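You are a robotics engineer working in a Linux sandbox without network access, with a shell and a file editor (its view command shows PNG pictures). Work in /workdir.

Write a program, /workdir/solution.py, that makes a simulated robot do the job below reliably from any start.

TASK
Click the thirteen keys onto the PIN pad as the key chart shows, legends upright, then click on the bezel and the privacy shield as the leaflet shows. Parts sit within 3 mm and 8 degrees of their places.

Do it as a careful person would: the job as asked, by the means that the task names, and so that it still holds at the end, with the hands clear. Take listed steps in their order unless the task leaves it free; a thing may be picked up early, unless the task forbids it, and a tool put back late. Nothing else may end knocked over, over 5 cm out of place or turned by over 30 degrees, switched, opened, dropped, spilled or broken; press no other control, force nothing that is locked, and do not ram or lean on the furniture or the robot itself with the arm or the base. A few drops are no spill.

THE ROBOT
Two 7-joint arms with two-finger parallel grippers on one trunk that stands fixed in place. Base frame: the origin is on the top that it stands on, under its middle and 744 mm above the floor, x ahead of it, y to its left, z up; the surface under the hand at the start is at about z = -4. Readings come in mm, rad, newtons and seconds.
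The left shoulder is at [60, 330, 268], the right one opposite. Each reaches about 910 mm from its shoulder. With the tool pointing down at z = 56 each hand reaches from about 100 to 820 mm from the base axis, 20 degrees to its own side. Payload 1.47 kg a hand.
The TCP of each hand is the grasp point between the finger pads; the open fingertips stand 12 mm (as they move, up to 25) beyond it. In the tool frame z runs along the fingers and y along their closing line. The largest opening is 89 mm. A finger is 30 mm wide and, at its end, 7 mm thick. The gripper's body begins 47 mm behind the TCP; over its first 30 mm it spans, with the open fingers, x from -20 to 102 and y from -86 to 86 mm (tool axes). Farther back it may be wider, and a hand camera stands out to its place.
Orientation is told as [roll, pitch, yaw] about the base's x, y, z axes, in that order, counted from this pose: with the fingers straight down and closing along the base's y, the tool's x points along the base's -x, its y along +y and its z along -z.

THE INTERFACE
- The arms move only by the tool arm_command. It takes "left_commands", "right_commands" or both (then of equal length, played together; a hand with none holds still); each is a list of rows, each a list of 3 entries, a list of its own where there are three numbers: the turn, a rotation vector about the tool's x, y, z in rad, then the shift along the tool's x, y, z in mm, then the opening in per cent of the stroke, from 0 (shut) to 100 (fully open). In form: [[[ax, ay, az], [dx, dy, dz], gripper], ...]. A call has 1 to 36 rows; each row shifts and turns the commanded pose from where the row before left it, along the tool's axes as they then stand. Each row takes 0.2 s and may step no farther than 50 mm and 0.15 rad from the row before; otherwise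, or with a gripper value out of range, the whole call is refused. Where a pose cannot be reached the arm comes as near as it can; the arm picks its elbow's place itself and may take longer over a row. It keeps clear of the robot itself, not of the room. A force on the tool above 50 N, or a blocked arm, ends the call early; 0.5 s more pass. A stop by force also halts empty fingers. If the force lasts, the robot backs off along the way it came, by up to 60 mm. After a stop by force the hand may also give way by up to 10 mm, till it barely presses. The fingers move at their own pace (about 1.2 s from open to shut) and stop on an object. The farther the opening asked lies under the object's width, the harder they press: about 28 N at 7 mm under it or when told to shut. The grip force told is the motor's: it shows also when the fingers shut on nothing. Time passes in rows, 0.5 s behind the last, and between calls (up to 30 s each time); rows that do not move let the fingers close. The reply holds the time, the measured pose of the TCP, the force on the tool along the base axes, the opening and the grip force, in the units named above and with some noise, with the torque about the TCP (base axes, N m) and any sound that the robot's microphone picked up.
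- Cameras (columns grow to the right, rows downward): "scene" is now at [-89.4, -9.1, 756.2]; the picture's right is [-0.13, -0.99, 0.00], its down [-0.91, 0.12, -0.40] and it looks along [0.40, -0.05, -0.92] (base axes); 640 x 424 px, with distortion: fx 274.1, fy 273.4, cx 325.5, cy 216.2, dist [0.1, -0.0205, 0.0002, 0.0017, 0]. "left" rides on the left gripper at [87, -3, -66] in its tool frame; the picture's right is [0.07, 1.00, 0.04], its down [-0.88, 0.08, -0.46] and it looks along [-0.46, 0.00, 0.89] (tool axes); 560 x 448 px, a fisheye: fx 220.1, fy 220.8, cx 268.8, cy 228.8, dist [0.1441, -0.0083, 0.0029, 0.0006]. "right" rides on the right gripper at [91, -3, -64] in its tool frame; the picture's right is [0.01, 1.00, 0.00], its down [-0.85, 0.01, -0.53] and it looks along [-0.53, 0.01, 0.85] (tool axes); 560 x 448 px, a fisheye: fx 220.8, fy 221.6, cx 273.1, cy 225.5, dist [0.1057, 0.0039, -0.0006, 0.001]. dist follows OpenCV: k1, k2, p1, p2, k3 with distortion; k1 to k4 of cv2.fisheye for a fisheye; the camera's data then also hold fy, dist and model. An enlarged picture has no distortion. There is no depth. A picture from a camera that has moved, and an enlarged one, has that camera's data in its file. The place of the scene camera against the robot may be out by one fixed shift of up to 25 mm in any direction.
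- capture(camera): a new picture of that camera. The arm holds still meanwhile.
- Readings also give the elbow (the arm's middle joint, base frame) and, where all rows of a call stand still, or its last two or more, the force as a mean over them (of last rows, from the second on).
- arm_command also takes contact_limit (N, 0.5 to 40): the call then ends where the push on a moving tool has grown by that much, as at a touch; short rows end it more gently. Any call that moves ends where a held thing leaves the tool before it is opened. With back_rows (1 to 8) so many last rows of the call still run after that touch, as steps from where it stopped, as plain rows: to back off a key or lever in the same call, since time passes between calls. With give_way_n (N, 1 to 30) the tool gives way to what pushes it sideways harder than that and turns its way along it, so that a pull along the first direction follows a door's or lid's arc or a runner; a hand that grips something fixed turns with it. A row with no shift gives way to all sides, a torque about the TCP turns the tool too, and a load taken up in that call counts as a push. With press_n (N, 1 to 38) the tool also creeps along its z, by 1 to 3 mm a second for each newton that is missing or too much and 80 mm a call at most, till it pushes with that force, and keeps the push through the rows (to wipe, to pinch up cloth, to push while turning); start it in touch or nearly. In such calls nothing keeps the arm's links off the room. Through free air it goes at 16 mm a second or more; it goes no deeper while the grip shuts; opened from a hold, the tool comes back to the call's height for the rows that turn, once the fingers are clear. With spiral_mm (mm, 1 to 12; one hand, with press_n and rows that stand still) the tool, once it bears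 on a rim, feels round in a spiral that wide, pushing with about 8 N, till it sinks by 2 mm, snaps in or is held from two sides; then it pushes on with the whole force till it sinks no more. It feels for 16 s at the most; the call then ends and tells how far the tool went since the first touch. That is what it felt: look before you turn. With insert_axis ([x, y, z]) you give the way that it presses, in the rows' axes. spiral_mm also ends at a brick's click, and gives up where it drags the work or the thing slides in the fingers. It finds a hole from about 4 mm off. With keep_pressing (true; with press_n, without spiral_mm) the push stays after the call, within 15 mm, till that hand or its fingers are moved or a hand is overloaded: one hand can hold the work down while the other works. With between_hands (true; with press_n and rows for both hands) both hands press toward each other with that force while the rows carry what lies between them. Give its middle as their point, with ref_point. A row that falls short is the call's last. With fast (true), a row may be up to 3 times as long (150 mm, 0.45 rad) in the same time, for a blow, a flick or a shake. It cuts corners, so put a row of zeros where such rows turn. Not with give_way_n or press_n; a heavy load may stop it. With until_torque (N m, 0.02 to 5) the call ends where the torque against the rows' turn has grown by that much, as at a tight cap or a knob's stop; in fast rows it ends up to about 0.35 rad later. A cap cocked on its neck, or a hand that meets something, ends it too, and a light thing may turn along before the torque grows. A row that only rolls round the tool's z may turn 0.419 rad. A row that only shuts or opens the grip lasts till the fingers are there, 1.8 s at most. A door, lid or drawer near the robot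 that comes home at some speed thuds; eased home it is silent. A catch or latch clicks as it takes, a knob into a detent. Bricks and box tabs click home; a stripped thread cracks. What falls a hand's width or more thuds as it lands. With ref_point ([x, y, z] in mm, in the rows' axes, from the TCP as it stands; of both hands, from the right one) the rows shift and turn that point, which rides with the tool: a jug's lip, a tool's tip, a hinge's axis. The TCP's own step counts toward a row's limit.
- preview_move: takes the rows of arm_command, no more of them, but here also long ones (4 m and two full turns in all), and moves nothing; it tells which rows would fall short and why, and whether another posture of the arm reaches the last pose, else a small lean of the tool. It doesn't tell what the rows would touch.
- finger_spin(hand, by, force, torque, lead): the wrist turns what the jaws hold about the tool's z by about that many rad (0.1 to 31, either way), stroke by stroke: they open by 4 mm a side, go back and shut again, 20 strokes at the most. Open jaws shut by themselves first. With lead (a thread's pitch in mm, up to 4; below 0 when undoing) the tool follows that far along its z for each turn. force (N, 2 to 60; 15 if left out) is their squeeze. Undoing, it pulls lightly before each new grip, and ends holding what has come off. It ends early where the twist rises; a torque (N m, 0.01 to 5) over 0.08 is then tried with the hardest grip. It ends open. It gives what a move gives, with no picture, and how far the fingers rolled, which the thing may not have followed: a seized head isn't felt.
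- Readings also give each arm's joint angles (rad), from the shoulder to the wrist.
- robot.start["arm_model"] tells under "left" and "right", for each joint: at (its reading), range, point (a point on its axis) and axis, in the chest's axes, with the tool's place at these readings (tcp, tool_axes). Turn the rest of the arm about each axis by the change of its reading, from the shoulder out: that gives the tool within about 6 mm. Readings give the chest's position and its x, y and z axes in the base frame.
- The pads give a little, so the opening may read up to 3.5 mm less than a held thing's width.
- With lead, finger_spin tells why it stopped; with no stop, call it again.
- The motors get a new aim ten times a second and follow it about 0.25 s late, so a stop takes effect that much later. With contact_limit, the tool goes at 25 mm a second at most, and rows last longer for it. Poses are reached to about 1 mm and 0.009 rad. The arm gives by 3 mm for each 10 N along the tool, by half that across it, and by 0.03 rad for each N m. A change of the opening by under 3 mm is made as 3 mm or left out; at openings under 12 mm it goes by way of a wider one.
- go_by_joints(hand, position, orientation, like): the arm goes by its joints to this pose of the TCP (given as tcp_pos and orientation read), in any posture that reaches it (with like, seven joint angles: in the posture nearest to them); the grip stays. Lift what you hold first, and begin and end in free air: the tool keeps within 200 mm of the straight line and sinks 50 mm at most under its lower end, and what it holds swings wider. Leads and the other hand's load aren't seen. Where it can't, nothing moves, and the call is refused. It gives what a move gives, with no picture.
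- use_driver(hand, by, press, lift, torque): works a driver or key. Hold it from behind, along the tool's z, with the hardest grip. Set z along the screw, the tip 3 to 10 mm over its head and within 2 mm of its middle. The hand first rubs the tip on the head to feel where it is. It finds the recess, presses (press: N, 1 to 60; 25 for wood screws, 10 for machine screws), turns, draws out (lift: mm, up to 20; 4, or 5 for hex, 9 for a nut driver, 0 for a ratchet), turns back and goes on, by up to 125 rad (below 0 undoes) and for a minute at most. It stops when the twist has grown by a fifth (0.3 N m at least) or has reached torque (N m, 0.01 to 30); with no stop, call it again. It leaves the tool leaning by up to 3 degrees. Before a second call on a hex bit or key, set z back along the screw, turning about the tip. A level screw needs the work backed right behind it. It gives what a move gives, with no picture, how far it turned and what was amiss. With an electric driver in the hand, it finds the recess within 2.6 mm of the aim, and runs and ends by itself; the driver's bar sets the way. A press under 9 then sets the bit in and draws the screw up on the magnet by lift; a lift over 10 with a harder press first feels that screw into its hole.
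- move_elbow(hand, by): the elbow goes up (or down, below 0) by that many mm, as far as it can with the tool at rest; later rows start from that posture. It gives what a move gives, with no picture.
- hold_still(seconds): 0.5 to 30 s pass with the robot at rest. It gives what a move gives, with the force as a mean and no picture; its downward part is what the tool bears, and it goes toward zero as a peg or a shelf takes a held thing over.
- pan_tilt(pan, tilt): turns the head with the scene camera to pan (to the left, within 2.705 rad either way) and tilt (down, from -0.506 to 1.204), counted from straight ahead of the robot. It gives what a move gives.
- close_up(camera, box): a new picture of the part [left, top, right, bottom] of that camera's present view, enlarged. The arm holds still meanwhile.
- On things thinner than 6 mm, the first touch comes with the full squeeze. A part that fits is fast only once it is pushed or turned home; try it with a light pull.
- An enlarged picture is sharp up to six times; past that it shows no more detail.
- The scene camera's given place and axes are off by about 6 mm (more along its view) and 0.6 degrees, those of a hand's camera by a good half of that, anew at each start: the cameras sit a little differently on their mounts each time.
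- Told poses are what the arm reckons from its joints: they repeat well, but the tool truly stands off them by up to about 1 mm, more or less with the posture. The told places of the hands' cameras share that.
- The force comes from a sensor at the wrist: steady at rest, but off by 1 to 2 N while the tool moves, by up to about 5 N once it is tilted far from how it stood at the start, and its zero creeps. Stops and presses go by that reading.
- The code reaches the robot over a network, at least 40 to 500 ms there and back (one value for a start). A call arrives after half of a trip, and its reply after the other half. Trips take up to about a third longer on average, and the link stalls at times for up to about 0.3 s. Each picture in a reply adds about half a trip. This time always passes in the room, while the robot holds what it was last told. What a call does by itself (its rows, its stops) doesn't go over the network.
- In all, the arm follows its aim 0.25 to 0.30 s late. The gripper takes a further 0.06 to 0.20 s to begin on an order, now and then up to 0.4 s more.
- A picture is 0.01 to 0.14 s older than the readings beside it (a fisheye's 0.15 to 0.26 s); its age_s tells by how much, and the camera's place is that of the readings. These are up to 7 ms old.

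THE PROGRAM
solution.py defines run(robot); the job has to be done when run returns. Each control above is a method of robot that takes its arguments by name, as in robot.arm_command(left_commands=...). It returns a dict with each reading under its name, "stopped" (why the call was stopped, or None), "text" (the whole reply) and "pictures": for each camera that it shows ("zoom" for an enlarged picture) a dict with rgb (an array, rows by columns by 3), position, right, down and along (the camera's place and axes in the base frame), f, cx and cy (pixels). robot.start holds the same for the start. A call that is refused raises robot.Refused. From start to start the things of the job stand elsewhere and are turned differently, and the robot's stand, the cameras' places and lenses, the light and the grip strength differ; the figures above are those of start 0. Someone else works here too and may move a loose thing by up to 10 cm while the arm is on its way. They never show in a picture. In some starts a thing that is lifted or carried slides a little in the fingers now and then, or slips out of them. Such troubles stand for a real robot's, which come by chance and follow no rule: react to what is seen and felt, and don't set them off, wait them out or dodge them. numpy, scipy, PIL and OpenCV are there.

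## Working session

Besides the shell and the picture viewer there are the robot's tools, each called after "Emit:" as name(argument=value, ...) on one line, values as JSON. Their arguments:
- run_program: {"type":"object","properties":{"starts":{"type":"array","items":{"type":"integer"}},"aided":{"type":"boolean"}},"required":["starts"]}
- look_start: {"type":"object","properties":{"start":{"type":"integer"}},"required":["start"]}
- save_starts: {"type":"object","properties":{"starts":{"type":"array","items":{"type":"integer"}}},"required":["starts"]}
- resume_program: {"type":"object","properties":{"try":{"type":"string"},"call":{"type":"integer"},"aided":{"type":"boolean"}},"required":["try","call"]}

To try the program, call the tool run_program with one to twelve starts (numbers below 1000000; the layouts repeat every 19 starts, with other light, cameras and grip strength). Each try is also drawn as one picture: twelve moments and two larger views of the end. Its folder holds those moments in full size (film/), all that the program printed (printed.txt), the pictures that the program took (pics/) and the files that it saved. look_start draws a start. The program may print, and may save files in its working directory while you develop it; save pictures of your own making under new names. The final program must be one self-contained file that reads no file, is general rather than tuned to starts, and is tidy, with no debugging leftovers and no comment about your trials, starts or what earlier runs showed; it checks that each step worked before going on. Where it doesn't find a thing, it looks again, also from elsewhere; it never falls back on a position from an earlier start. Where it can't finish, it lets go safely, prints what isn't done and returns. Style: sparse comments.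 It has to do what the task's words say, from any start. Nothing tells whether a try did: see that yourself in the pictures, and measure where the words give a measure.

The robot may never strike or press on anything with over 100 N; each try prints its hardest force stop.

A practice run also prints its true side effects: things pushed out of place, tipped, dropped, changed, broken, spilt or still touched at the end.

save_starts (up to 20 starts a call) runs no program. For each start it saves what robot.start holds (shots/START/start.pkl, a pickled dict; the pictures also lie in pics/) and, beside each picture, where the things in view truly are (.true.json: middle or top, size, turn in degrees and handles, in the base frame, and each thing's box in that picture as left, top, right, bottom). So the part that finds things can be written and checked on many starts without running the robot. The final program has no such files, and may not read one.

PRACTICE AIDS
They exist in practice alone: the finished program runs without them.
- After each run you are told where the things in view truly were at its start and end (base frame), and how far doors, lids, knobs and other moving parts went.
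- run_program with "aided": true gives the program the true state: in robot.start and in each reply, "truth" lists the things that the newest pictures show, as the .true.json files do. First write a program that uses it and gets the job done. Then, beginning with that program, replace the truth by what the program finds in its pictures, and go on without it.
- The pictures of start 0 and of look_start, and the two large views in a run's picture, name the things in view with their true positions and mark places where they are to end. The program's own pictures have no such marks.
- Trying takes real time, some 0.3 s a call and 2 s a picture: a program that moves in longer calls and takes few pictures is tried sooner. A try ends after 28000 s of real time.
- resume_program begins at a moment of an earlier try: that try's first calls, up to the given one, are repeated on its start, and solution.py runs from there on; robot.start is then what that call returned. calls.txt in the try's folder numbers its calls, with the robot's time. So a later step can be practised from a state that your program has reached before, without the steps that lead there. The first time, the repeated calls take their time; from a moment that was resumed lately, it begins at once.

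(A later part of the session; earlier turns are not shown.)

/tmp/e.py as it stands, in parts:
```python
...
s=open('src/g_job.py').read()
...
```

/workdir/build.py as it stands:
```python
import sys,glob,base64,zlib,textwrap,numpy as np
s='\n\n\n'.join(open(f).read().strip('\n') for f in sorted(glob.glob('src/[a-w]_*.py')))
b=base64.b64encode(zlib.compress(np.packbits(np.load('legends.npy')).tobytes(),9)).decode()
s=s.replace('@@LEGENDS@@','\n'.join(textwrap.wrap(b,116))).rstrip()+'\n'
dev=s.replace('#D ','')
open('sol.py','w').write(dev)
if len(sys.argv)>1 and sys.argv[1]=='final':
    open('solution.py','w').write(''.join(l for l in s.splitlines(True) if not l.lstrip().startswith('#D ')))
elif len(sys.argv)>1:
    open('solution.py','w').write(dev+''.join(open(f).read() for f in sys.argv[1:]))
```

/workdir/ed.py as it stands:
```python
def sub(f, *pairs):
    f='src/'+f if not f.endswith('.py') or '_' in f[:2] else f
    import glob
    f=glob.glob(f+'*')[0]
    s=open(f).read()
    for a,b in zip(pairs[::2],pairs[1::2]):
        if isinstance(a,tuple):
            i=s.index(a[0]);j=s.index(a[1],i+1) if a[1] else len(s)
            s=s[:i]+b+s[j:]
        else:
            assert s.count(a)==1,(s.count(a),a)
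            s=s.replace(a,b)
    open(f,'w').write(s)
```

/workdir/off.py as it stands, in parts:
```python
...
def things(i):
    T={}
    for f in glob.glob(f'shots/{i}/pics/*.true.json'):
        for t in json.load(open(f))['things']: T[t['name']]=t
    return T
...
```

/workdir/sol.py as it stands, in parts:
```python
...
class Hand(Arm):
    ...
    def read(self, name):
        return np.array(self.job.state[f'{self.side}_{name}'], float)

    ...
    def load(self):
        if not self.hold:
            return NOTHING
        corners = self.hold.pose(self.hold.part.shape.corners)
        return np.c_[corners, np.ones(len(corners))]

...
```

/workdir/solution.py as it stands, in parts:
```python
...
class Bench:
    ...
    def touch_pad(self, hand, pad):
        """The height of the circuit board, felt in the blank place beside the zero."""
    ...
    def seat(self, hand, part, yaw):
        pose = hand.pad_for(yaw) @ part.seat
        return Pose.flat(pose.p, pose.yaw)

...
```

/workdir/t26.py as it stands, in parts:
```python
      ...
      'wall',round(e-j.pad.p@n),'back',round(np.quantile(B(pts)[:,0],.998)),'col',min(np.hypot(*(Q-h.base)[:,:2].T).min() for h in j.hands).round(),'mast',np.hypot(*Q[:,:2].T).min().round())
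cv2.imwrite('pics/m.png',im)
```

Emit:
run_program(starts=[76,77,78,79,80,81,82,83,84,87,88,90])

```text
start 76: the program ran to its end; ended at 1130 s after 649 calls; force stops 0; side effects: none; picture: runs/021_start76/film.png
truly, at the start (base frame, mm): number one key middle [470.0, 182.0, -4.0], turned -147.0 degrees; number two key middle [368.0, -236.0, -4.0], turned 117.0 degrees; number three key middle [300.0, 130.0, -4.0], turned 169.0 degrees; number four key middle [382.0, -155.0, -4.0], turned -3.0 degrees; number five key middle [167.0, 273.0, -4.0], turned -23.0 degrees; number six key middle [189.0, 121.0, -4.0], turned 24.0 degrees; number seven key middle [143.0, 38.0, -4.0], turned 156.0 degrees; number eight key middle [210.0, -154.0, -4.0], turned 157.0 degrees; number nine key middle [296.0, -123.0, -4.0], turned -91.0 degrees; number zero key middle [261.0, 119.0, -4.0], turned 125.0 degrees; cancel key middle [288.0, 179.0, -4.0], turned 89.0 degrees; clear key middle [313.0, -330.0, -4.0], turned -87.0 degrees; enter key middle [177.0, -179.0, -4.0], turned -154.0 degrees; key bezel middle [111.0, -56.0, -1.0], turned 78.0 degrees; privacy shield middle [389.0, 170.0, 9.0], turned 76.0 degrees; key chart middle [613.0, 193.0, 124.0], turned -93.0 degrees
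truly, at the end (base frame, mm): number one key middle [351.0, 17.0, 28.0], turned -93.0 degrees; number two key middle [349.0, -5.0, 28.0], turned -93.0 degrees; number three key middle [348.0, -27.0, 28.0], turned -94.0 degrees; number four key middle [334.0, 18.0, 28.0], turned -93.0 degrees; number five key middle [332.0, -4.0, 28.0], turned -94.0 degrees; number six key middle [331.0, -26.0, 28.0], turned -94.0 degrees; number seven key middle [317.0, 19.0, 28.0], turned -94.0 degrees; number eight key middle [315.0, -3.0, 28.0], turned -94.0 degrees; number nine key middle [314.0, -25.0, 28.0], turned -95.0 degrees; number zero key middle [298.0, -2.0, 28.0], turned -93.0 degrees; cancel key middle [283.0, 21.0, 28.0], turned -92.0 degrees; clear key middle [281.0, -1.0, 28.0], turned -91.0 degrees; enter key middle [280.0, -23.0, 28.0], turned -94.0 degrees; key bezel middle [317.0, -3.0, 29.0], turned -93.0 degrees; privacy shield middle [322.0, -3.0, 45.0], turned -93.0 degrees

calls 650 real 998 cpu 61

start 77: the program ran to its end; ended at 1204 s after 731 calls; force stops 0; side effects: none; picture: runs/021_start77/film.png
truly, at the start (base frame, mm): number one key middle [108.0, -71.0, 3.0], turned -1.0 degrees; number two key middle [106.0, -238.0, 3.0], turned -73.0 degrees; number three key middle [372.0, -175.0, 3.0], turned 130.0 degrees; number four key middle [468.0, 392.0, 3.0], turned 71.0 degrees; number five key middle [262.0, -122.0, 3.0], turned -96.0 degrees; number six key middle [377.0, 284.0, 3.0], turned -96.0 degrees; number seven key middle [431.0, -81.0, 3.0], turned -100.0 degrees; number eight key middle [297.0, 276.0, 3.0], turned -99.0 degrees; number nine key middle [483.0, 182.0, 3.0], turned 4.0 degrees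; number zero key middle [248.0, 402.0, 3.0], turned -125.0 degrees; cancel key middle [426.0, -6.0, 3.0], turned 85.0 degrees; clear key middle [224.0, 209.0, 3.0], turned -44.0 degrees; enter key middle [498.0, -142.0, 3.0], turned 123.0 degrees; key bezel middle [198.0, 48.0, 5.0], turned 165.0 degrees; privacy shield middle [327.0, -59.0, 15.0], turned 173.0 degrees; key chart middle [600.0, 278.0, 130.0], turned -86.0 degrees
truly, at the end (base frame, mm): number one key middle [380.0, 97.0, 34.0], turned -88.0 degrees; number two key middle [381.0, 75.0, 34.0], turned -88.0 degrees; number three key middle [382.0, 53.0, 34.0], turned -87.0 degrees; number four key middle [363.0, 97.0, 34.0], turned -86.0 degrees; number five key middle [364.0, 75.0, 34.0], turned -87.0 degrees; number six key middle [365.0, 53.0, 34.0], turned -87.0 degrees; number seven key middle [346.0, 96.0, 34.0], turned -86.0 degrees; number eight key middle [347.0, 74.0, 34.0], turned -87.0 degrees; number nine key middle [348.0, 52.0, 34.0], turned -88.0 degrees; number zero key middle [330.0, 74.0, 34.0], turned -89.0 degrees; cancel key middle [312.0, 95.0, 34.0], turned -88.0 degrees; clear key middle [313.0, 73.0, 34.0], turned -88.0 degrees; enter key middle [314.0, 51.0, 34.0], turned -88.0 degrees; key bezel middle [349.0, 74.0, 35.0], turned -88.0 degrees; privacy shield middle [354.0, 74.0, 51.0], turned -88.0 degrees

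calls 732 real 1078 cpu 70

start 78: the program ran to its end; ended at 1143 s after 634 calls; force stops 0; side effects: none; picture: runs/021_start78/film.png
truly, at the start (base frame, mm): number one key middle [456.0, 46.0, 1.0], turned -88.0 degrees; number two key middle [345.0, -158.0, 1.0], turned -53.0 degrees; number three key middle [242.0, 291.0, 1.0], turned 117.0 degrees; number four key middle [471.0, -247.0, 1.0], turned -61.0 degrees; number five key middle [369.0, -191.0, 1.0], turned 100.0 degrees; number six key middle [271.0, 164.0, 1.0], turned -80.0 degrees; number seven key middle [424.0, -131.0, 1.0], turned 158.0 degrees; number eight key middle [216.0, -108.0, 1.0], turned -19.0 degrees; number nine key middle [322.0, 89.0, 1.0], turned 140.0 degrees; number zero key middle [281.0, 208.0, 1.0], turned 74.0 degrees; cancel key middle [302.0, -102.0, 1.0], turned 29.0 degrees; clear key middle [239.0, -296.0, 1.0], turned 154.0 degrees; enter key middle [388.0, 95.0, 1.0], turned 128.0 degrees; key bezel middle [357.0, 254.0, 3.0], turned 171.0 degrees; privacy shield middle [368.0, -264.0, 13.0], turned 92.0 degrees; pin pad leaflet middle [637.0, -185.0, 128.0], turned -88.0 degrees
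truly, at the end (base frame, mm): number one key middle [373.0, 11.0, 32.0], turned -87.0 degrees; number two key middle [374.0, -11.0, 32.0], turned -88.0 degrees; number three key middle [375.0, -33.0, 32.0], turned -87.0 degrees; number four key middle [356.0, 10.0, 32.0], turned -87.0 degrees; number five key middle [357.0, -12.0, 32.0], turned -85.0 degrees; number six key middle [358.0, -34.0, 32.0], turned -88.0 degrees; number seven key middle [339.0, 9.0, 32.0], turned -87.0 degrees; number eight key middle [340.0, -13.0, 32.0], turned -88.0 degrees; number nine key middle [341.0, -35.0, 32.0], turned -88.0 degrees; number zero key middle [323.0, -14.0, 32.0], turned -86.0 degrees; cancel key middle [305.0, 7.0, 32.0], turned -88.0 degrees; clear key middle [306.0, -15.0, 32.0], turned -86.0 degrees; enter key middle [307.0, -37.0, 32.0], turned -88.0 degrees; key bezel middle [342.0, -13.0, 33.0], turned -87.0 degrees; privacy shield middle [347.0, -13.0, 49.0], turned -87.0 degrees
truly, parts that move: first receipt printer turns from 0 (shut) to 40 (open) degrees: -0 at the start, -0 to -0 on the way, -0 at the end

calls 635 real 995 cpu 64

start 79: the program ran to its end; ended at 1041 s after 664 calls; force stops 0; side effects: none; picture: runs/021_start79/film.png
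truly, at the start (base frame, mm): number one key middle [309.0, 109.0, 2.0], turned 82.0 degrees; number two key middle [343.0, -308.0, 2.0], turned -33.0 degrees; number three key middle [410.0, -105.0, 2.0], turned 15.0 degrees; number four key middle [313.0, -126.0, 2.0], turned 123.0 degrees; number five key middle [207.0, -30.0, 2.0], turned -17.0 degrees; number six key middle [184.0, 27.0, 2.0], turned -171.0 degrees; number seven key middle [206.0, 137.0, 2.0], turned -65.0 degrees; number eight key middle [206.0, -185.0, 2.0], turned 120.0 degrees; number nine key middle [262.0, 140.0, 2.0], turned 32.0 degrees; number zero key middle [405.0, 105.0, 2.0], turned -68.0 degrees; cancel key middle [254.0, -103.0, 2.0], turned -166.0 degrees; clear key middle [448.0, -18.0, 2.0], turned -153.0 degrees; enter key middle [347.0, 141.0, 2.0], turned -44.0 degrees; key bezel middle [238.0, 279.0, 5.0], turned 33.0 degrees; privacy shield middle [448.0, -200.0, 15.0], turned 36.0 degrees; pin pad leaflet middle [628.0, -147.0, 129.0], turned -82.0 degrees
truly, at the end (base frame, mm): number one key middle [347.0, 15.0, 33.0], turned -82.0 degrees; number two key middle [350.0, -7.0, 33.0], turned -82.0 degrees; number three key middle [353.0, -29.0, 33.0], turned -82.0 degrees; number four key middle [330.0, 13.0, 33.0], turned -82.0 degrees; number five key middle [333.0, -9.0, 33.0], turned -85.0 degrees; number six key middle [336.0, -31.0, 33.0], turned -82.0 degrees; number seven key middle [313.0, 10.0, 33.0], turned -84.0 degrees; number eight key middle [316.0, -11.0, 33.0], turned -82.0 degrees; number nine key middle [319.0, -33.0, 33.0], turned -82.0 degrees; number zero key middle [299.0, -14.0, 33.0], turned -81.0 degrees; cancel key middle [279.0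, 6.0, 33.0], turned -84.0 degrees; clear key middle [282.0, -16.0, 33.0], turned -83.0 degrees; enter key middle [285.0, -38.0, 33.0], turned -84.0 degrees; key bezel middle [318.0, -11.0, 35.0], turned -82.0 degrees; privacy shield middle [323.0, -11.0, 51.0], turned -82.0 degrees

calls 665 real 990 cpu 86

start 80: the program ran to its end; ended at 1317 s after 753 calls; force stops 0; side effects: none; picture: runs/021_start80/film.png
truly, at the start (base frame, mm): number one key middle [310.0, 67.0, 4.0], turned -91.0 degrees; number two key middle [257.0, -339.0, 4.0], turned 79.0 degrees; number three key middle [451.0, -115.0, 4.0], turned 74.0 degrees; number four key middle [115.0, -99.0, 4.0], turned -8.0 degrees; number five key middle [340.0, -151.0, 4.0], turned -180.0 degrees; number six key middle [273.0, 162.0, 4.0], turned 18.0 degrees; number seven key middle [223.0, -138.0, 4.0], turned -97.0 degrees; number eight key middle [106.0, 95.0, 4.0], turned -91.0 degrees; number nine key middle [440.0, -35.0, 4.0], turned -30.0 degrees; number zero key middle [137.0, -201.0, 4.0], turned 135.0 degrees; cancel key middle [180.0, -152.0, 4.0], turned 21.0 degrees; clear key middle [280.0, 127.0, 4.0], turned -18.0 degrees; enter key middle [212.0, 61.0, 4.0], turned -99.0 degrees; key bezel middle [119.0, 211.0, 6.0], turned -65.0 degrees; privacy shield middle [389.0, -443.0, 16.0], turned -168.0 degrees; carton of lens covers middle [682.0, -459.0, 136.0], turned -91.0 degrees
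truly, at the end (base frame, mm): number one key middle [314.0, -8.0, 35.0], turned -76.0 degrees; number two key middle [319.0, -30.0, 35.0], turned -75.0 degrees; number three key middle [325.0, -51.0, 35.0], turned -76.0 degrees; number four key middle [298.0, -12.0, 35.0], turned -76.0 degrees; number five key middle [303.0, -34.0, 35.0], turned -77.0 degrees; number six key middle [308.0, -55.0, 35.0], turned -75.0 degrees; number seven key middle [281.0, -16.0, 35.0], turned -76.0 degrees; number eight key middle [286.0, -38.0, 35.0], turned -76.0 degrees; number nine key middle [292.0, -59.0, 35.0], turned -76.0 degrees; number zero key middle [270.0, -42.0, 35.0], turned -74.0 degrees; cancel key middle [248.0, -25.0, 35.0], turned -75.0 degrees; clear key middle [253.0, -46.0, 35.0], turned -77.0 degrees; enter key middle [259.0, -67.0, 35.0], turned -75.0 degrees; key bezel middle [288.0, -37.0, 36.0], turned -76.0 degrees; privacy shield middle [293.0, -36.0, 53.0], turned -76.0 degrees; key chart middle [395.0, 305.0, 131.0], turned -83.0 degrees

calls 754 real 1188 cpu 121

start 81: the program ran to its end; ended at 1174 s after 718 calls; force stops 0; side effects: none; picture: runs/021_start81/film.png
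truly, at the start (base frame, mm): number one key middle [132.0, 169.0, 5.0], turned -110.0 degrees; number two key middle [199.0, -258.0, 5.0], turned 46.0 degrees; number three key middle [422.0, -202.0, 5.0], turned 83.0 degrees; number four key middle [373.0, 8.0, 5.0], turned 105.0 degrees; number five key middle [216.0, -216.0, 5.0], turned 68.0 degrees; number six key middle [350.0, -268.0, 5.0], turned 111.0 degrees; number seven key middle [244.0, -392.0, 5.0], turned 117.0 degrees; number eight key middle [323.0, 81.0, 5.0], turned -161.0 degrees; number nine key middle [269.0, 123.0, 5.0], turned 151.0 degrees; number zero key middle [219.0, -80.0, 5.0], turned 140.0 degrees; cancel key middle [468.0, -134.0, 5.0], turned -40.0 degrees; clear key middle [445.0, 174.0, 5.0], turned -84.0 degrees; enter key middle [470.0, -199.0, 5.0], turned -42.0 degrees; key bezel middle [171.0, 58.0, 8.0], turned 165.0 degrees; privacy shield middle [391.0, -341.0, 18.0], turned -61.0 degrees; key chart middle [618.0, 81.0, 132.0], turned -97.0 degrees
truly, at the end (base frame, mm): number one key middle [360.0, -86.0, 36.0], turned -93.0 degrees; number two key middle [359.0, -108.0, 36.0], turned -93.0 degrees; number three key middle [358.0, -130.0, 36.0], turned -93.0 degrees; number four key middle [343.0, -85.0, 36.0], turned -93.0 degrees; number five key middle [342.0, -107.0, 36.0], turned -93.0 degrees; number six key middle [341.0, -129.0, 36.0], turned -93.0 degrees; number seven key middle [326.0, -84.0, 36.0], turned -93.0 degrees; number eight key middle [325.0, -106.0, 36.0], turned -93.0 degrees; number nine key middle [324.0, -128.0, 36.0], turned -94.0 degrees; number zero key middle [308.0, -106.0, 36.0], turned -92.0 degrees; cancel key middle [292.0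, -83.0, 36.0], turned -93.0 degrees; clear key middle [291.0, -105.0, 36.0], turned -94.0 degrees; enter key middle [290.0, -127.0, 36.0], turned -93.0 degrees; key bezel middle [327.0, -107.0, 38.0], turned -93.0 degrees; privacy shield middle [332.0, -107.0, 54.0], turned -93.0 degrees

calls 719 real 1057 cpu 91

start 82: the program ran to its end; ended at 1157 s after 674 calls; force stops 0; side effects: none; picture: runs/021_start82/film.png
truly, at the start (base frame, mm): number one key middle [48.0, 182.0, 1.0], turned -54.0 degrees; number two key middle [362.0, 439.0, 1.0], turned -15.0 degrees; number three key middle [213.0, 10.0, 1.0], turned -69.0 degrees; number four key middle [303.0, -275.0, 1.0], turned 137.0 degrees; number five key middle [185.0, 214.0, 1.0], turned -135.0 degrees; number six key middle [284.0, 441.0, 1.0], turned 172.0 degrees; number seven key middle [384.0, -14.0, 1.0], turned 111.0 degrees; number eight key middle [198.0, 61.0, 1.0], turned 136.0 degrees; number nine key middle [296.0, 276.0, 1.0], turned 23.0 degrees; number zero key middle [471.0, 218.0, 1.0], turned -134.0 degrees; cancel key middle [285.0, 52.0, 1.0], turned -80.0 degrees; clear key middle [234.0, 296.0, 1.0], turned 89.0 degrees; enter key middle [122.0, 35.0, 1.0], turned 136.0 degrees; key bezel middle [413.0, 284.0, 4.0], turned -97.0 degrees; privacy shield middle [393.0, -153.0, 14.0], turned -47.0 degrees; key chart middle [600.0, 294.0, 128.0], turned -90.0 degrees
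truly, at the end (base frame, mm): number one key middle [347.0, 163.0, 32.0], turned -88.0 degrees; number two key middle [347.0, 141.0, 32.0], turned -89.0 degrees; number three key middle [348.0, 119.0, 32.0], turned -89.0 degrees; number four key middle [330.0, 162.0, 32.0], turned -89.0 degrees; number five key middle [330.0, 140.0, 32.0], turned -90.0 degrees; number six key middle [331.0, 118.0, 32.0], turned -88.0 degrees; number seven key middle [313.0, 162.0, 32.0], turned -87.0 degrees; number eight key middle [313.0, 140.0, 32.0], turned -87.0 degrees; number nine key middle [314.0, 118.0, 32.0], turned -88.0 degrees; number zero key middle [296.0, 140.0, 32.0], turned -90.0 degrees; cancel key middle [279.0, 161.0, 32.0], turned -89.0 degrees; clear key middle [279.0, 139.0, 32.0], turned -89.0 degrees; enter key middle [280.0, 117.0, 32.0], turned -87.0 degrees; key bezel middle [315.0, 140.0, 34.0], turned -88.0 degrees; privacy shield middle [320.0, 140.0, 50.0], turned -88.0 degrees
truly, parts that move: first receipt printer turns from 0 (shut) to 40 (open) degrees: -0 at the start, -0 to -0 on the way, -0 at the end

calls 675 real 1040 cpu 69

start 83: the program ran to its end; ended at 1345 s after 750 calls; force stops 0; side effects: none; picture: runs/021_start83/film.png
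truly, at the start (base frame, mm): number one key middle [93.0, 5.0, 5.0], turned -105.0 degrees; number two key middle [314.0, -299.0, 5.0], turned -37.0 degrees; number three key middle [141.0, 284.0, 5.0], turned 30.0 degrees; number four key middle [464.0, -286.0, 5.0], turned -13.0 degrees; number five key middle [451.0, -118.0, 5.0], turned 82.0 degrees; number six key middle [409.0, -321.0, 5.0], turned -35.0 degrees; number seven key middle [123.0, 217.0, 5.0], turned 176.0 degrees; number eight key middle [160.0, 168.0, 5.0], turned 120.0 degrees; number nine key middle [420.0, 72.0, 5.0], turned 35.0 degrees; number zero key middle [228.0, 286.0, 5.0], turned 89.0 degrees; cancel key middle [185.0, -95.0, 5.0], turned -38.0 degrees; clear key middle [373.0, -197.0, 5.0], turned -92.0 degrees; enter key middle [235.0, -190.0, 5.0], turned 32.0 degrees; key bezel middle [261.0, 164.0, 8.0], turned -144.0 degrees; privacy shield middle [284.0, -394.0, 18.0], turned -36.0 degrees; pin pad leaflet middle [633.0, -149.0, 132.0], turned -81.0 degrees
truly, at the end (base frame, mm): number one key middle [354.0, 0.0, 36.0], turned -82.0 degrees; number two key middle [357.0, -21.0, 36.0], turned -82.0 degrees; number three key middle [361.0, -43.0, 36.0], turned -81.0 degrees; number four key middle [337.0, -2.0, 36.0], turned -82.0 degrees; number five key middle [341.0, -24.0, 36.0], turned -81.0 degrees; number six key middle [344.0, -46.0, 36.0], turned -79.0 degrees; number seven key middle [321.0, -5.0, 36.0], turned -81.0 degrees; number eight key middle [324.0, -26.0, 36.0], turned -80.0 degrees; number nine key middle [327.0, -48.0, 36.0], turned -80.0 degrees; number zero key middle [307.0, -29.0, 36.0], turned -82.0 degrees; cancel key middle [287.0,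 -10.0, 36.0], turned -82.0 degrees; clear key middle [290.0, -31.0, 36.0], turned -83.0 degrees; enter key middle [293.0, -53.0, 36.0], turned -81.0 degrees; key bezel middle [326.0, -26.0, 38.0], turned -81.0 degrees; privacy shield middle [331.0, -25.0, 54.0], turned -81.0 degrees

calls 751 real 1159 cpu 77

start 84: the program ran to its end; ended at 1406 s after 697 calls; force stops 0; side effects: none; picture: runs/021_start84/film.png
truly, at the start (base frame, mm): number one key middle [212.0, 266.0, 1.0], turned 91.0 degrees; number two key middle [247.0, -321.0, 1.0], turned 163.0 degrees; number three key middle [202.0, -1.0, 1.0], turned -143.0 degrees; number four key middle [211.0, 355.0, 1.0], turned -144.0 degrees; number five key middle [205.0, 70.0, 1.0], turned -60.0 degrees; number six key middle [384.0, 145.0, 1.0], turned -62.0 degrees; number seven key middle [287.0, -401.0, 1.0], turned 157.0 degrees; number eight key middle [148.0, 199.0, 1.0], turned -105.0 degrees; number nine key middle [442.0, -13.0, 1.0], turned -138.0 degrees; number zero key middle [223.0, -98.0, 1.0], turned -29.0 degrees; cancel key middle [147.0, 20.0, 1.0], turned -138.0 degrees; clear key middle [220.0, -218.0, 1.0], turned -151.0 degrees; enter key middle [241.0, 138.0, 1.0], turned -91.0 degrees; key bezel middle [338.0, -143.0, 3.0], turned -88.0 degrees; privacy shield middle [374.0, -296.0, 13.0], turned 14.0 degrees; pin pad leaflet middle [563.0, -213.0, 128.0], turned -93.0 degrees
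truly, at the end (base frame, mm): number one key middle [357.0, 30.0, 32.0], turned -94.0 degrees; number two key middle [355.0, 8.0, 32.0], turned -94.0 degrees; number three key middle [354.0, -14.0, 32.0], turned -94.0 degrees; number four key middle [340.0, 31.0, 32.0], turned -93.0 degrees; number five key middle [338.0, 9.0, 32.0], turned -93.0 degrees; number six key middle [337.0, -13.0, 32.0], turned -93.0 degrees; number seven key middle [323.0, 32.0, 32.0], turned -93.0 degrees; number eight key middle [322.0, 10.0, 32.0], turned -94.0 degrees; number nine key middle [320.0, -12.0, 32.0], turned -94.0 degrees; number zero key middle [305.0, 11.0, 32.0], turned -94.0 degrees; cancel key middle [289.0, 34.0, 32.0], turned -94.0 degrees; clear key middle [288.0, 12.0, 32.0], turned -93.0 degrees; enter key middle [286.0, -10.0, 32.0], turned -94.0 degrees; key bezel middle [324.0, 10.0, 33.0], turned -94.0 degrees; privacy shield middle [329.0, 10.0, 49.0], turned -94.0 degrees; carton of lens covers middle [612.0, -524.0, 133.0], turned -102.0 degrees

calls 698 real 1171 cpu 76

start 87: the program ran to its end; ended at 1046 s after 655 calls; force stops 0; side effects: none; picture: runs/021_start87/film.png
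truly, at the start (base frame, mm): number one key middle [448.0, -244.0, 3.0], turned 56.0 degrees; number two key middle [256.0, -215.0, 3.0], turned 44.0 degrees; number three key middle [460.0, 183.0, 3.0], turned -74.0 degrees; number four key middle [281.0, -111.0, 3.0], turned 167.0 degrees; number five key middle [412.0, -317.0, 3.0], turned -62.0 degrees; number six key middle [411.0, -156.0, 3.0], turned -35.0 degrees; number seven key middle [293.0, -253.0, 3.0], turned -32.0 degrees; number eight key middle [236.0, -38.0, 3.0], turned 68.0 degrees; number nine key middle [340.0, -121.0, 3.0], turned 172.0 degrees; number zero key middle [402.0, -248.0, 3.0], turned -88.0 degrees; cancel key middle [502.0, 51.0, 3.0], turned -108.0 degrees; clear key middle [330.0, -212.0, 3.0], turned -174.0 degrees; enter key middle [131.0, -229.0, 3.0], turned 90.0 degrees; key bezel middle [275.0, 291.0, 6.0], turned 66.0 degrees; privacy shield middle [218.0, -354.0, 16.0], turned 157.0 degrees; pin pad leaflet middle [610.0, -237.0, 131.0], turned -103.0 degrees
truly, at the end (base frame, mm): number one key middle [394.0, -1.0, 35.0], turned -101.0 degrees; number two key middle [390.0, -23.0, 35.0], turned -101.0 degrees; number three key middle [386.0, -44.0, 35.0], turned -101.0 degrees; number four key middle [378.0, 2.0, 35.0], turned -100.0 degrees; number five key middle [373.0, -19.0, 35.0], turned -103.0 degrees; number six key middle [369.0, -41.0, 35.0], turned -101.0 degrees; number seven key middle [361.0, 6.0, 35.0], turned -102.0 degrees; number eight key middle [357.0, -16.0, 35.0], turned -99.0 degrees; number nine key middle [352.0, -38.0, 35.0], turned -100.0 degrees; number zero key middle [340.0, -13.0, 35.0], turned -100.0 degrees; cancel key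 middle [328.0, 12.0, 35.0], turned -102.0 degrees; clear key middle [323.0, -9.0, 35.0], turned -101.0 degrees; enter key middle [319.0, -31.0, 35.0], turned -103.0 degrees; key bezel middle [359.0, -16.0, 36.0], turned -101.0 degrees; privacy shield middle [364.0, -17.0, 52.0], turned -101.0 degrees; carton of lens covers middle [532.0, -562.0, 135.0], turned -132.0 degrees

calls 656 real 965 cpu 64

start 88: the program ran to its end; ended at 1083 s after 660 calls; force stops 0; side effects: none; picture: runs/021_start88/film.png
truly, at the start (base frame, mm): number one key middle [246.0, 37.0, 5.0], turned -37.0 degrees; number two key middle [187.0, -37.0, 5.0], turned -88.0 degrees; number three key middle [443.0, -411.0, 5.0], turned 171.0 degrees; number four key middle [244.0, 221.0, 5.0], turned 73.0 degrees; number five key middle [335.0, -155.0, 5.0], turned -75.0 degrees; number six key middle [138.0, 100.0, 5.0], turned 176.0 degrees; number seven key middle [236.0, -109.0, 5.0], turned 138.0 degrees; number eight key middle [202.0, -136.0, 5.0], turned -20.0 degrees; number nine key middle [295.0, 62.0, 5.0], turned -4.0 degrees; number zero key middle [129.0, -30.0, 5.0], turned -92.0 degrees; cancel key middle [423.0, -149.0, 5.0], turned 134.0 degrees; clear key middle [352.0, -225.0, 5.0], turned 20.0 degrees; enter key middle [178.0, -351.0, 5.0], turned -68.0 degrees; key bezel middle [362.0, 159.0, 8.0], turned 96.0 degrees; privacy shield middle [167.0, -433.0, 18.0], turned -64.0 degrees; pin pad leaflet middle [613.0, -236.0, 133.0], turned -80.0 degrees
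truly, at the end (base frame, mm): number one key middle [355.0, -40.0, 37.0], turned -85.0 degrees; number two key middle [357.0, -62.0, 37.0], turned -85.0 degrees; number three key middle [359.0, -84.0, 37.0], turned -85.0 degrees; number four key middle [338.0, -41.0, 37.0], turned -85.0 degrees; number five key middle [340.0, -63.0, 37.0], turned -87.0 degrees; number six key middle [342.0, -85.0, 37.0], turned -85.0 degrees; number seven key middle [321.0, -42.0, 37.0], turned -84.0 degrees; number eight key middle [323.0, -64.0, 37.0], turned -86.0 degrees; number nine key middle [325.0, -86.0, 37.0], turned -83.0 degrees; number zero key middle [306.0, -66.0, 37.0], turned -86.0 degrees; cancel key middle [287.0, -45.0, 37.0], turned -86.0 degrees; clear key middle [289.0, -67.0, 37.0], turned -85.0 degrees; enter key middle [291.0, -89.0, 37.0], turned -84.0 degrees; key bezel middle [325.0, -64.0, 38.0], turned -86.0 degrees; privacy shield middle [330.0, -64.0, 54.0], turned -86.0 degrees

calls 661 real 980 cpu 63

start 90: the program ran to its end; ended at 1146 s after 664 calls; force stops 0; side effects: none; picture: runs/021_start90/film.png
truly, at the start (base frame, mm): number one key middle [468.0, 404.0, 3.0], turned -28.0 degrees; number two key middle [359.0, 43.0, 3.0], turned -152.0 degrees; number three key middle [242.0, 130.0, 3.0], turned 32.0 degrees; number four key middle [283.0, -106.0, 3.0], turned 17.0 degrees; number five key middle [298.0, -166.0, 3.0], turned 1.0 degrees; number six key middle [165.0, 359.0, 3.0], turned -150.0 degrees; number seven key middle [163.0, 81.0, 3.0], turned 89.0 degrees; number eight key middle [305.0, 41.0, 3.0], turned 145.0 degrees; number nine key middle [311.0, 276.0, 3.0], turned -148.0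 degrees; number zero key middle [253.0, -38.0, 3.0], turned 175.0 degrees; cancel key middle [328.0, 450.0, 3.0], turned -69.0 degrees; clear key middle [415.0, 384.0, 3.0], turned 9.0 degrees; enter key middle [244.0, -209.0, 3.0], turned 79.0 degrees; key bezel middle [409.0, 276.0, 5.0], turned 82.0 degrees; privacy shield middle [444.0, -12.0, 15.0], turned -127.0 degrees; pin pad leaflet middle [612.0, -80.0, 130.0], turned -98.0 degrees
truly, at the end (base frame, mm): number one key middle [422.0, 150.0, 34.0], turned -98.0 degrees; number two key middle [419.0, 128.0, 34.0], turned -99.0 degrees; number three key middle [416.0, 106.0, 34.0], turned -99.0 degrees; number four key middle [406.0, 152.0, 34.0], turned -99.0 degrees; number five key middle [402.0, 130.0, 34.0], turned -99.0 degrees; number six key middle [399.0, 109.0, 34.0], turned -99.0 degrees; number seven key middle [389.0, 155.0, 34.0], turned -98.0 degrees; number eight key middle [385.0, 133.0, 34.0], turned -100.0 degrees; number nine key middle [382.0, 111.0, 34.0], turned -99.0 degrees; number zero key middle [369.0, 136.0, 34.0], turned -98.0 degrees; cancel key middle [355.0, 160.0, 34.0], turned -99.0 degrees; clear key middle [352.0, 138.0, 34.0], turned -98.0 degrees; enter key middle [349.0, 116.0, 34.0], turned -97.0 degrees; key bezel middle [387.0, 133.0, 36.0], turned -98.0 degrees; privacy shield middle [392.0, 132.0, 52.0], turned -98.0 degrees; carton of lens covers middle [620.0, -415.0, 135.0], turned -113.0 degrees

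calls 665 real 1028 cpu 62
```

```bash
cd /workdir && cat > t36.py <<'E'
from off import *
for d in sorted(sum((glob.glob(f'runs/{a}*') for a in sys.argv[1:]),[])):
    L=load(d+'/log.pkl');H=collections.Counter(r.get('heard') for _,_,r in L if r.get('heard'))
    F=[(round(float(np.linalg.norm(r[s+'_force']))),k) for k,(n,a,r) in enumerate(L) for s in('left','right') if s+'_force' in r and 'press_n' not in a]
    o=open(d+'/out.txt').read()
    print(d[5:],dict(H),'maxF',max(F),'refused',sum('refused' in r for _,_,r in L),'setdowns',o.count('set down'),[s[8:] for s in re.findall('SETBACK.*',o)])
E
python3 t36.py 020 021
```

```text
020_start85 {'snap': 15} maxF (5, 824) refused 0 setdowns 2 ['the key 4 does not lie as expected 438.6', 'something is in the way of the key 9 808.5']
020_start86 {'snap': 15} maxF (2, 875) refused 0 setdowns 3 ['the key 1 does not lie as expected 260.2', 'the fingers missed the key 5 550.9', 'the key 0 slipped out of the fingers 936.1']
020_start89 {'snap': 15} maxF (3, 557) refused 0 setdowns 3 []
020_start93 {'snap': 15} maxF (3, 508) refused 0 setdowns 0 []
021_start76 {'snap': 15} maxF (3, 489) refused 0 setdowns 0 []
021_start77 {'snap': 15} maxF (4, 714) refused 0 setdowns 2 ['the key 8 slipped out of the fingers 662.9', 'the key CLEAR slipped out of the fingers 964.5']
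021_start78 {'snap': 15} maxF (3, 313) refused 0 setdowns 1 []
021_start79 {'snap': 15} maxF (3, 223) refused 0 setdowns 1 ['the bezel slipped out of the fingers 902.6', 'the shield does not lie as expected 931.7']
021_start80 {'snap': 15} maxF (2, 753) refused 0 setdowns 3 ['the key 4 does not lie as expected 463.4']
021_start81 {'snap': 15} maxF (2, 694) refused 0 setdowns 2 ['the key CLEAR slipped out of the fingers 857.5']
021_start82 {'snap': 15} maxF (3, 420) refused 0 setdowns 1 ['the key 6 slipped out of the fingers 575.0']
021_start83 {'snap': 15} maxF (2, 674) refused 0 setdowns 5 []
021_start84 {'snap': 15} maxF (3, 523) refused 0 setdowns 1 ['the fingers missed the key 9 816.2', 'the key 9 does not lie as expected 840.5', 'the fingers missed the shield 1309.2']
021_start87 {'snap': 15} maxF (2, 649) refused 0 setdowns 2 []
021_start88 {'snap': 15} maxF (4, 313) refused 0 setdowns 2 []
021_start90 {'snap': 15} maxF (2, 659) refused 0 setdowns 1 ['the key 1 does not lie as expected 200.4']
```

```bash
cd /workdir && grep -B4 -A8 "miss \[" runs/021_start84/out.txt | cut -c1-140; cat > t37.py <<'E'
from off import *
L=load(f'runs/{sys.argv[1]}/log.pkl')
for t in map(float,sys.argv[2:]):
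    for k,(n,a,r) in enumerate(L):
        if t-10<r.get('t',0)<t+.1:
            s='left' if 'left_commands' in a or a.get('camera')=='left' else 'right'
            print(k,n,a.get('contact_limit'),r['t'],*([np.round(r[s+'_tcp_pos'],1),r[s+'_force'],r[s+'_finger_gap'],r[s+'_finger_force']] if s+'_force' in r else []),(r.get('stopped') or '')[:70])
E
python3 t37.py 021_start84 816.2 1309.2
```

```text
  proud 0.8 press 10 [ 0.5 -0.1 -0.7] [-0.8 -1.5 10.3] 0.0 ['snap'] after -0.2
  sits ([0.0, 0.0, 0.0], 0)
key 9 plan right w 17 cost 20 park 0 [442. -13.  -5.] 4 move t 789.4
9:0.96  <- examine right [420.   0. 105.] 3
  miss [ 0.6  0.1 -0.3] 19.5
SETBACK the fingers missed the key 9 816.2
9:0.95 key 9 plan right w 17 cost 20 park 0 [443. -14.  -5.] 4 move t 822.8
9:0.93  <- examine right [419.  -0. 104.] 2
  measure key 9 CLEAR 0.3
SETBACK the key 9 does not lie as expected 840.5
9:0.93 key 9 plan right w 17 cost 20 park 0 [443. -14.  -5.] 4 move t 848.9
9:0.94  <- examine right [420.   0. 106.] 2
  picked [442.7 -13.1  -4.9] gap 17.1 off [-0.   0.5  0.1]
--
  proud 1.0 press 10 [ 0.6 -0.5 -2.8] [-0.8  0.6  5.2] 72.5 ['snap'] after 0.1
shield plan right w 82.6 cost 0 park 0 [ 374. -296.   -5.] 4  t 1284.4
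shield:0.52/0.96  <- examine right [ 372. -286.  110.] 2
  measure shield 0.96 0.96 [ 373.8 -296.1   -4.9] 0.0
  miss [ 0.  -0.2  0.6] 0.0
SETBACK the fingers missed the shield 1309.2
 <- examine right [ 483. -427.  329.] 0
shield:0.70/0.91  <- examine right [ 325. -224.  220.] 5
shield plan right w 82.6 cost 3 park 0 [ 363. -212.   -5.] 4  t 1327.8
 <- examine right [ 360. -196.  110.] 1
  measure shield 0.93 0.92 [ 363.2 -211.7   -5.2] 0.0
  picked [ 363.2 -211.7   -5.2] gap 82.8 off [0.2 0.1 0.7]
  measure shield 0.78 0.84 [328.    9.1  62.7] 0.0
396 arm_command 5 807.2 [437.  -11.3  49.9] [-0.8, -0.4, 0.7] 25.7 0.0 
398 arm_command 5 809.7 [437.3 -10.4  48.9] [-1.3, -0.7, 0.8] 25.7 0.0 
399 arm_command 5 812.7 [445.1 -14.8  26.7] [0.1, -1.1, 1.1] 25.7 0.0 
400 arm_command None 814.3 [445.1 -14.8  26.6] [-0.9, -0.7, 0.5] 19.5 27.7 
401 arm_command None 816.2 [445.1 -14.8  26.6] [-0.5, -0.5, 0.6] 25.7 0.0 
646 arm_command 5 1300.1 [ 371.7 -287.    55.7] [-0.1, -0.4, 0.2] 88.7 0.1 
647 arm_command 5 1301.3 [ 371.6 -286.1   55.1] [-0.5, 0.2, 0.1] 88.7 0.1 
648 arm_command 5 1304.4 [ 371.3 -286.6   32.3] [-0.8, -0.2, 0.3] 88.7 0.0 
649 arm_command None 1306.8 [ 371.4 -286.6   32.3] [-0.8, -0.2, 0.4] 0.0 17.2 
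650 arm_command None 1309.2 [ 371.4 -286.6   32.2] [-0.9, -0.2, 0.3] 88.7 0.1 
```

```bash
cd /workdir && rm -rf src_v6 && cp -r src src_v6 && python3 build.py final && python3 -c "import solution" && wc solution.py && (python3 -m pyflakes solution.py 2>&1 | head); awk 'length>130' solution.py | wc -l; grep -nE "print|open\(|pickle|truth|#D|np\.load" solution.py; grep -n "# " solution.py | grep -v -- "-----"; python3 - <<'E'
import ast,re,collections
s=open('/workdir/solution.py').read();t=ast.parse(s);W=collections.Counter(re.findall(r'\w+',s))
print('defined, never used:',[n.name for n in ast.walk(t) if isinstance(n,(ast.FunctionDef,ast.ClassDef)) and W[n.name]<2 and not n.name.startswith('__')],[n.id for n in ast.walk(t) if isinstance(n,ast.Name) and W[n.id]<2 and isinstance(n.ctx,ast.Store)])
st={n.attr for n in ast.walk(t) if isinstance(n,ast.Attribute) and isinstance(n.ctx,ast.Store)};ld={n.attr for n in ast.walk(t) if isinstance(n,ast.Attribute) and isinstance(n.ctx,ast.Load)}
print('attrs',st-ld)
for f in ast.walk(t):
    if isinstance(f,ast.FunctionDef):
        a={n.id for n in ast.walk(f) if isinstance(n,ast.Name) and isinstance(n.ctx,ast.Store)}|{x.arg for x in f.args.args};b={n.id for n in ast.walk(f) if isinstance(n,ast.Name) and isinstance(n.ctx,ast.Load)}
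        if a-b-{'_'}: print(f.name,a-b)
print(sorted(((f.end_lineno-f.lineno+1,f.name) for f in ast.walk(t) if isinstance(f,ast.FunctionDef)),reverse=True)[:5])
E
md5sum solution.py
```

```text
 1730  9816 84828 solution.py
python3.13: No module named pyflakes
0
1729:        print(f'Stopped: {setback}. Not fitted:', ', '.join(str(part) for part in job.parts if not part.fitted))
17:# The key chart in the leaflet's order: name -> (column, row), rows counting toward the display.
26:# One-bit drawings of the legends in the chart's order, 96 x 64 px for 14.4 x 9.6 mm.
500:# The fixture's plate, the housing, the display and the clamps.
864:        # Rows count from the commanded pose, round which the measured one scatters.
966:        # A picture is older than its readings, so the arm has to be at rest for a moment first.
1008:# One way for a part to lie. Its grips take it to the pad, or right it if it has fallen; spare grips only move it.
1010:# A part in a hand, with its pose in the tool's frame.
1012:# park is where the other arm waits. Without rests the part goes to the pad, else to the first of them in reach.
1097:            # A word looks much the same upside down, so that reading has to be ruled out.
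1209:        # What is missed here is searched for when its turn comes.
1530:        # The room's model errs on the safe side, and the fingers go in by feel.
1627:            # The fingers are wider than a key: keep them off the neighbours that are already in.
1630:            # Fingertips that lie aslant across the thin walls cannot slip off them.
defined, never used: ['run'] []
attrs set()
touch_pad {'self'}
search_spot {'key'}
seat {'self'}
[(31, 'calibrate'), (29, 'survey'), (29, 'press'), (29, 'pick'), (23, 'fit_shape')]
218fc83b6229dcceda8ce42ba99bcd02  solution.py
```

```bash
cd /workdir && cat > /tmp/e.py <<'E'
from ed import sub
sub('g_', "    def touch_pad(self, hand, pad):", "    @staticmethod\n    def touch_pad(hand, pad):",
 "    def seat(self, hand, part, yaw):", "    @staticmethod\n    def seat(hand, part, yaw):",
 "def search_spot(self, key, site):", "def search_spot(self, _, site):")
E
PYTHONPATH=. python3 /tmp/e.py && python3 build.py final && python3 -c "import solution" && rm -rf src_v6 && cp -r src src_v6 && md5sum solution.py; ls shots | tr '\n' ' '
```

```text
0c2cf8f4c2de8d0b2cc1f232d8b37733  solution.py
0 1 10 11 12 13 14 15 16 17 18 2 3 4 5 6 7 8 9 
```

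Emit:
save_starts(starts=[1234,5077,20481,77777,131313,250001,333334,480123,612345,700007,858585,999983])

```text
shots/1234: start.pkl, pics/000_scene.true.json, pics/000_right.true.json, pics/000_left.true.json
shots/5077: start.pkl, pics/000_scene.true.json, pics/000_right.true.json, pics/000_left.true.json
shots/20481: start.pkl, pics/000_scene.true.json, pics/000_right.true.json, pics/000_left.true.json
shots/77777: start.pkl, pics/000_scene.true.json, pics/000_right.true.json, pics/000_left.true.json
shots/131313: start.pkl, pics/000_scene.true.json, pics/000_right.true.json, pics/000_left.true.json
shots/250001: start.pkl, pics/000_scene.true.json, pics/000_right.true.json, pics/000_left.true.json
shots/333334: start.pkl, pics/000_scene.true.json, pics/000_right.true.json, pics/000_left.true.json
shots/480123: start.pkl, pics/000_scene.true.json, pics/000_right.true.json, pics/000_left.true.json
shots/612345: start.pkl, pics/000_scene.true.json, pics/000_right.true.json, pics/000_left.true.json
shots/700007: start.pkl, pics/000_scene.true.json, pics/000_right.true.json, pics/000_left.true.json
shots/858585: start.pkl, pics/000_scene.true.json, pics/000_right.true.json, pics/000_left.true.json
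shots/999983: start.pkl, pics/000_scene.true.json, pics/000_right.true.json, pics/000_left.true.json
```

```bash
cd /workdir && cat > t38.py <<'E'
from off import *
ims=[]
for s in (1234,5077,20481,77777,131313,250001,333334,480123,612345,700007,858585,999983):
    c=[]
    for f in glob.glob(f'shots/{s}/pics/*.true.json'):
        for t in json.load(open(f))['things']:
            if t['name']=='key chart':
                b=[v for k,v in t.items() if 'box' in k][0];c.append(('scene' in f,f,b))
    im=cv2.imread(f'shots/{s}/pics/000_scene.png')
    if c:
        _,f,b=max(c);im=cv2.imread(f.replace('.true.json','.png'));l,t,r,bt=[max(0,int(x)) for x in b];im=im[t:bt,l:r]
    else: im=im[:220,100:420]
    im=cv2.resize(im,(210,240),interpolation=cv2.INTER_CUBIC);cv2.putText(im,str(s),(3,14),0,.5,(0,255,255),1);ims.append(im)
    A,B=things(s),things(s%19);k=[n for n in A if n in B and n.endswith(' key')]
    key=[x for x in A[k[0]] if x.startswith(('middle','top'))][0]
    print(s,s%19,len(k),round(max(np.linalg.norm(np.subtract(A[n][key],B[n][key])[:2]) for n in k),1),round(A[k[0]][key][2]-B[k[0]][key][2],1))
cv2.imwrite('pics/m.png',np.vstack([np.hstack(ims[:6]),np.hstack(ims[6:])]))
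E
python3 t38.py
```

```text
Traceback (most recent call last):
  File "/workdir/t38.py", line 15, in <module>
    key=[x for x in A[k[0]] if x.startswith(('middle','top'))][0]
        ~~~~~~~~~~~~~~~~~~~~~~~~~~~~~~~~~~~~~~~~~~~~~~~~~~~~~~^^^
IndexError: list index out of range
```

View /workdir/pics/m.png

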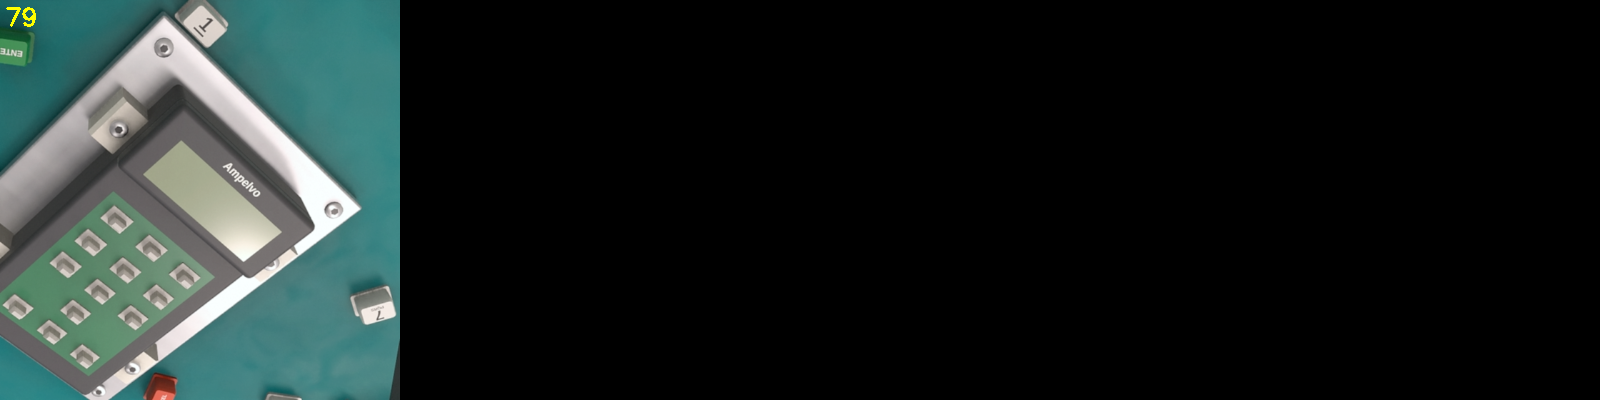

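```bash
cd /workdir && sed -i '/A,B=things/d;/key=\[x for/d;/print(s,s%19/d' t38.py && python3 t38.py
```

```text
(no output)
```

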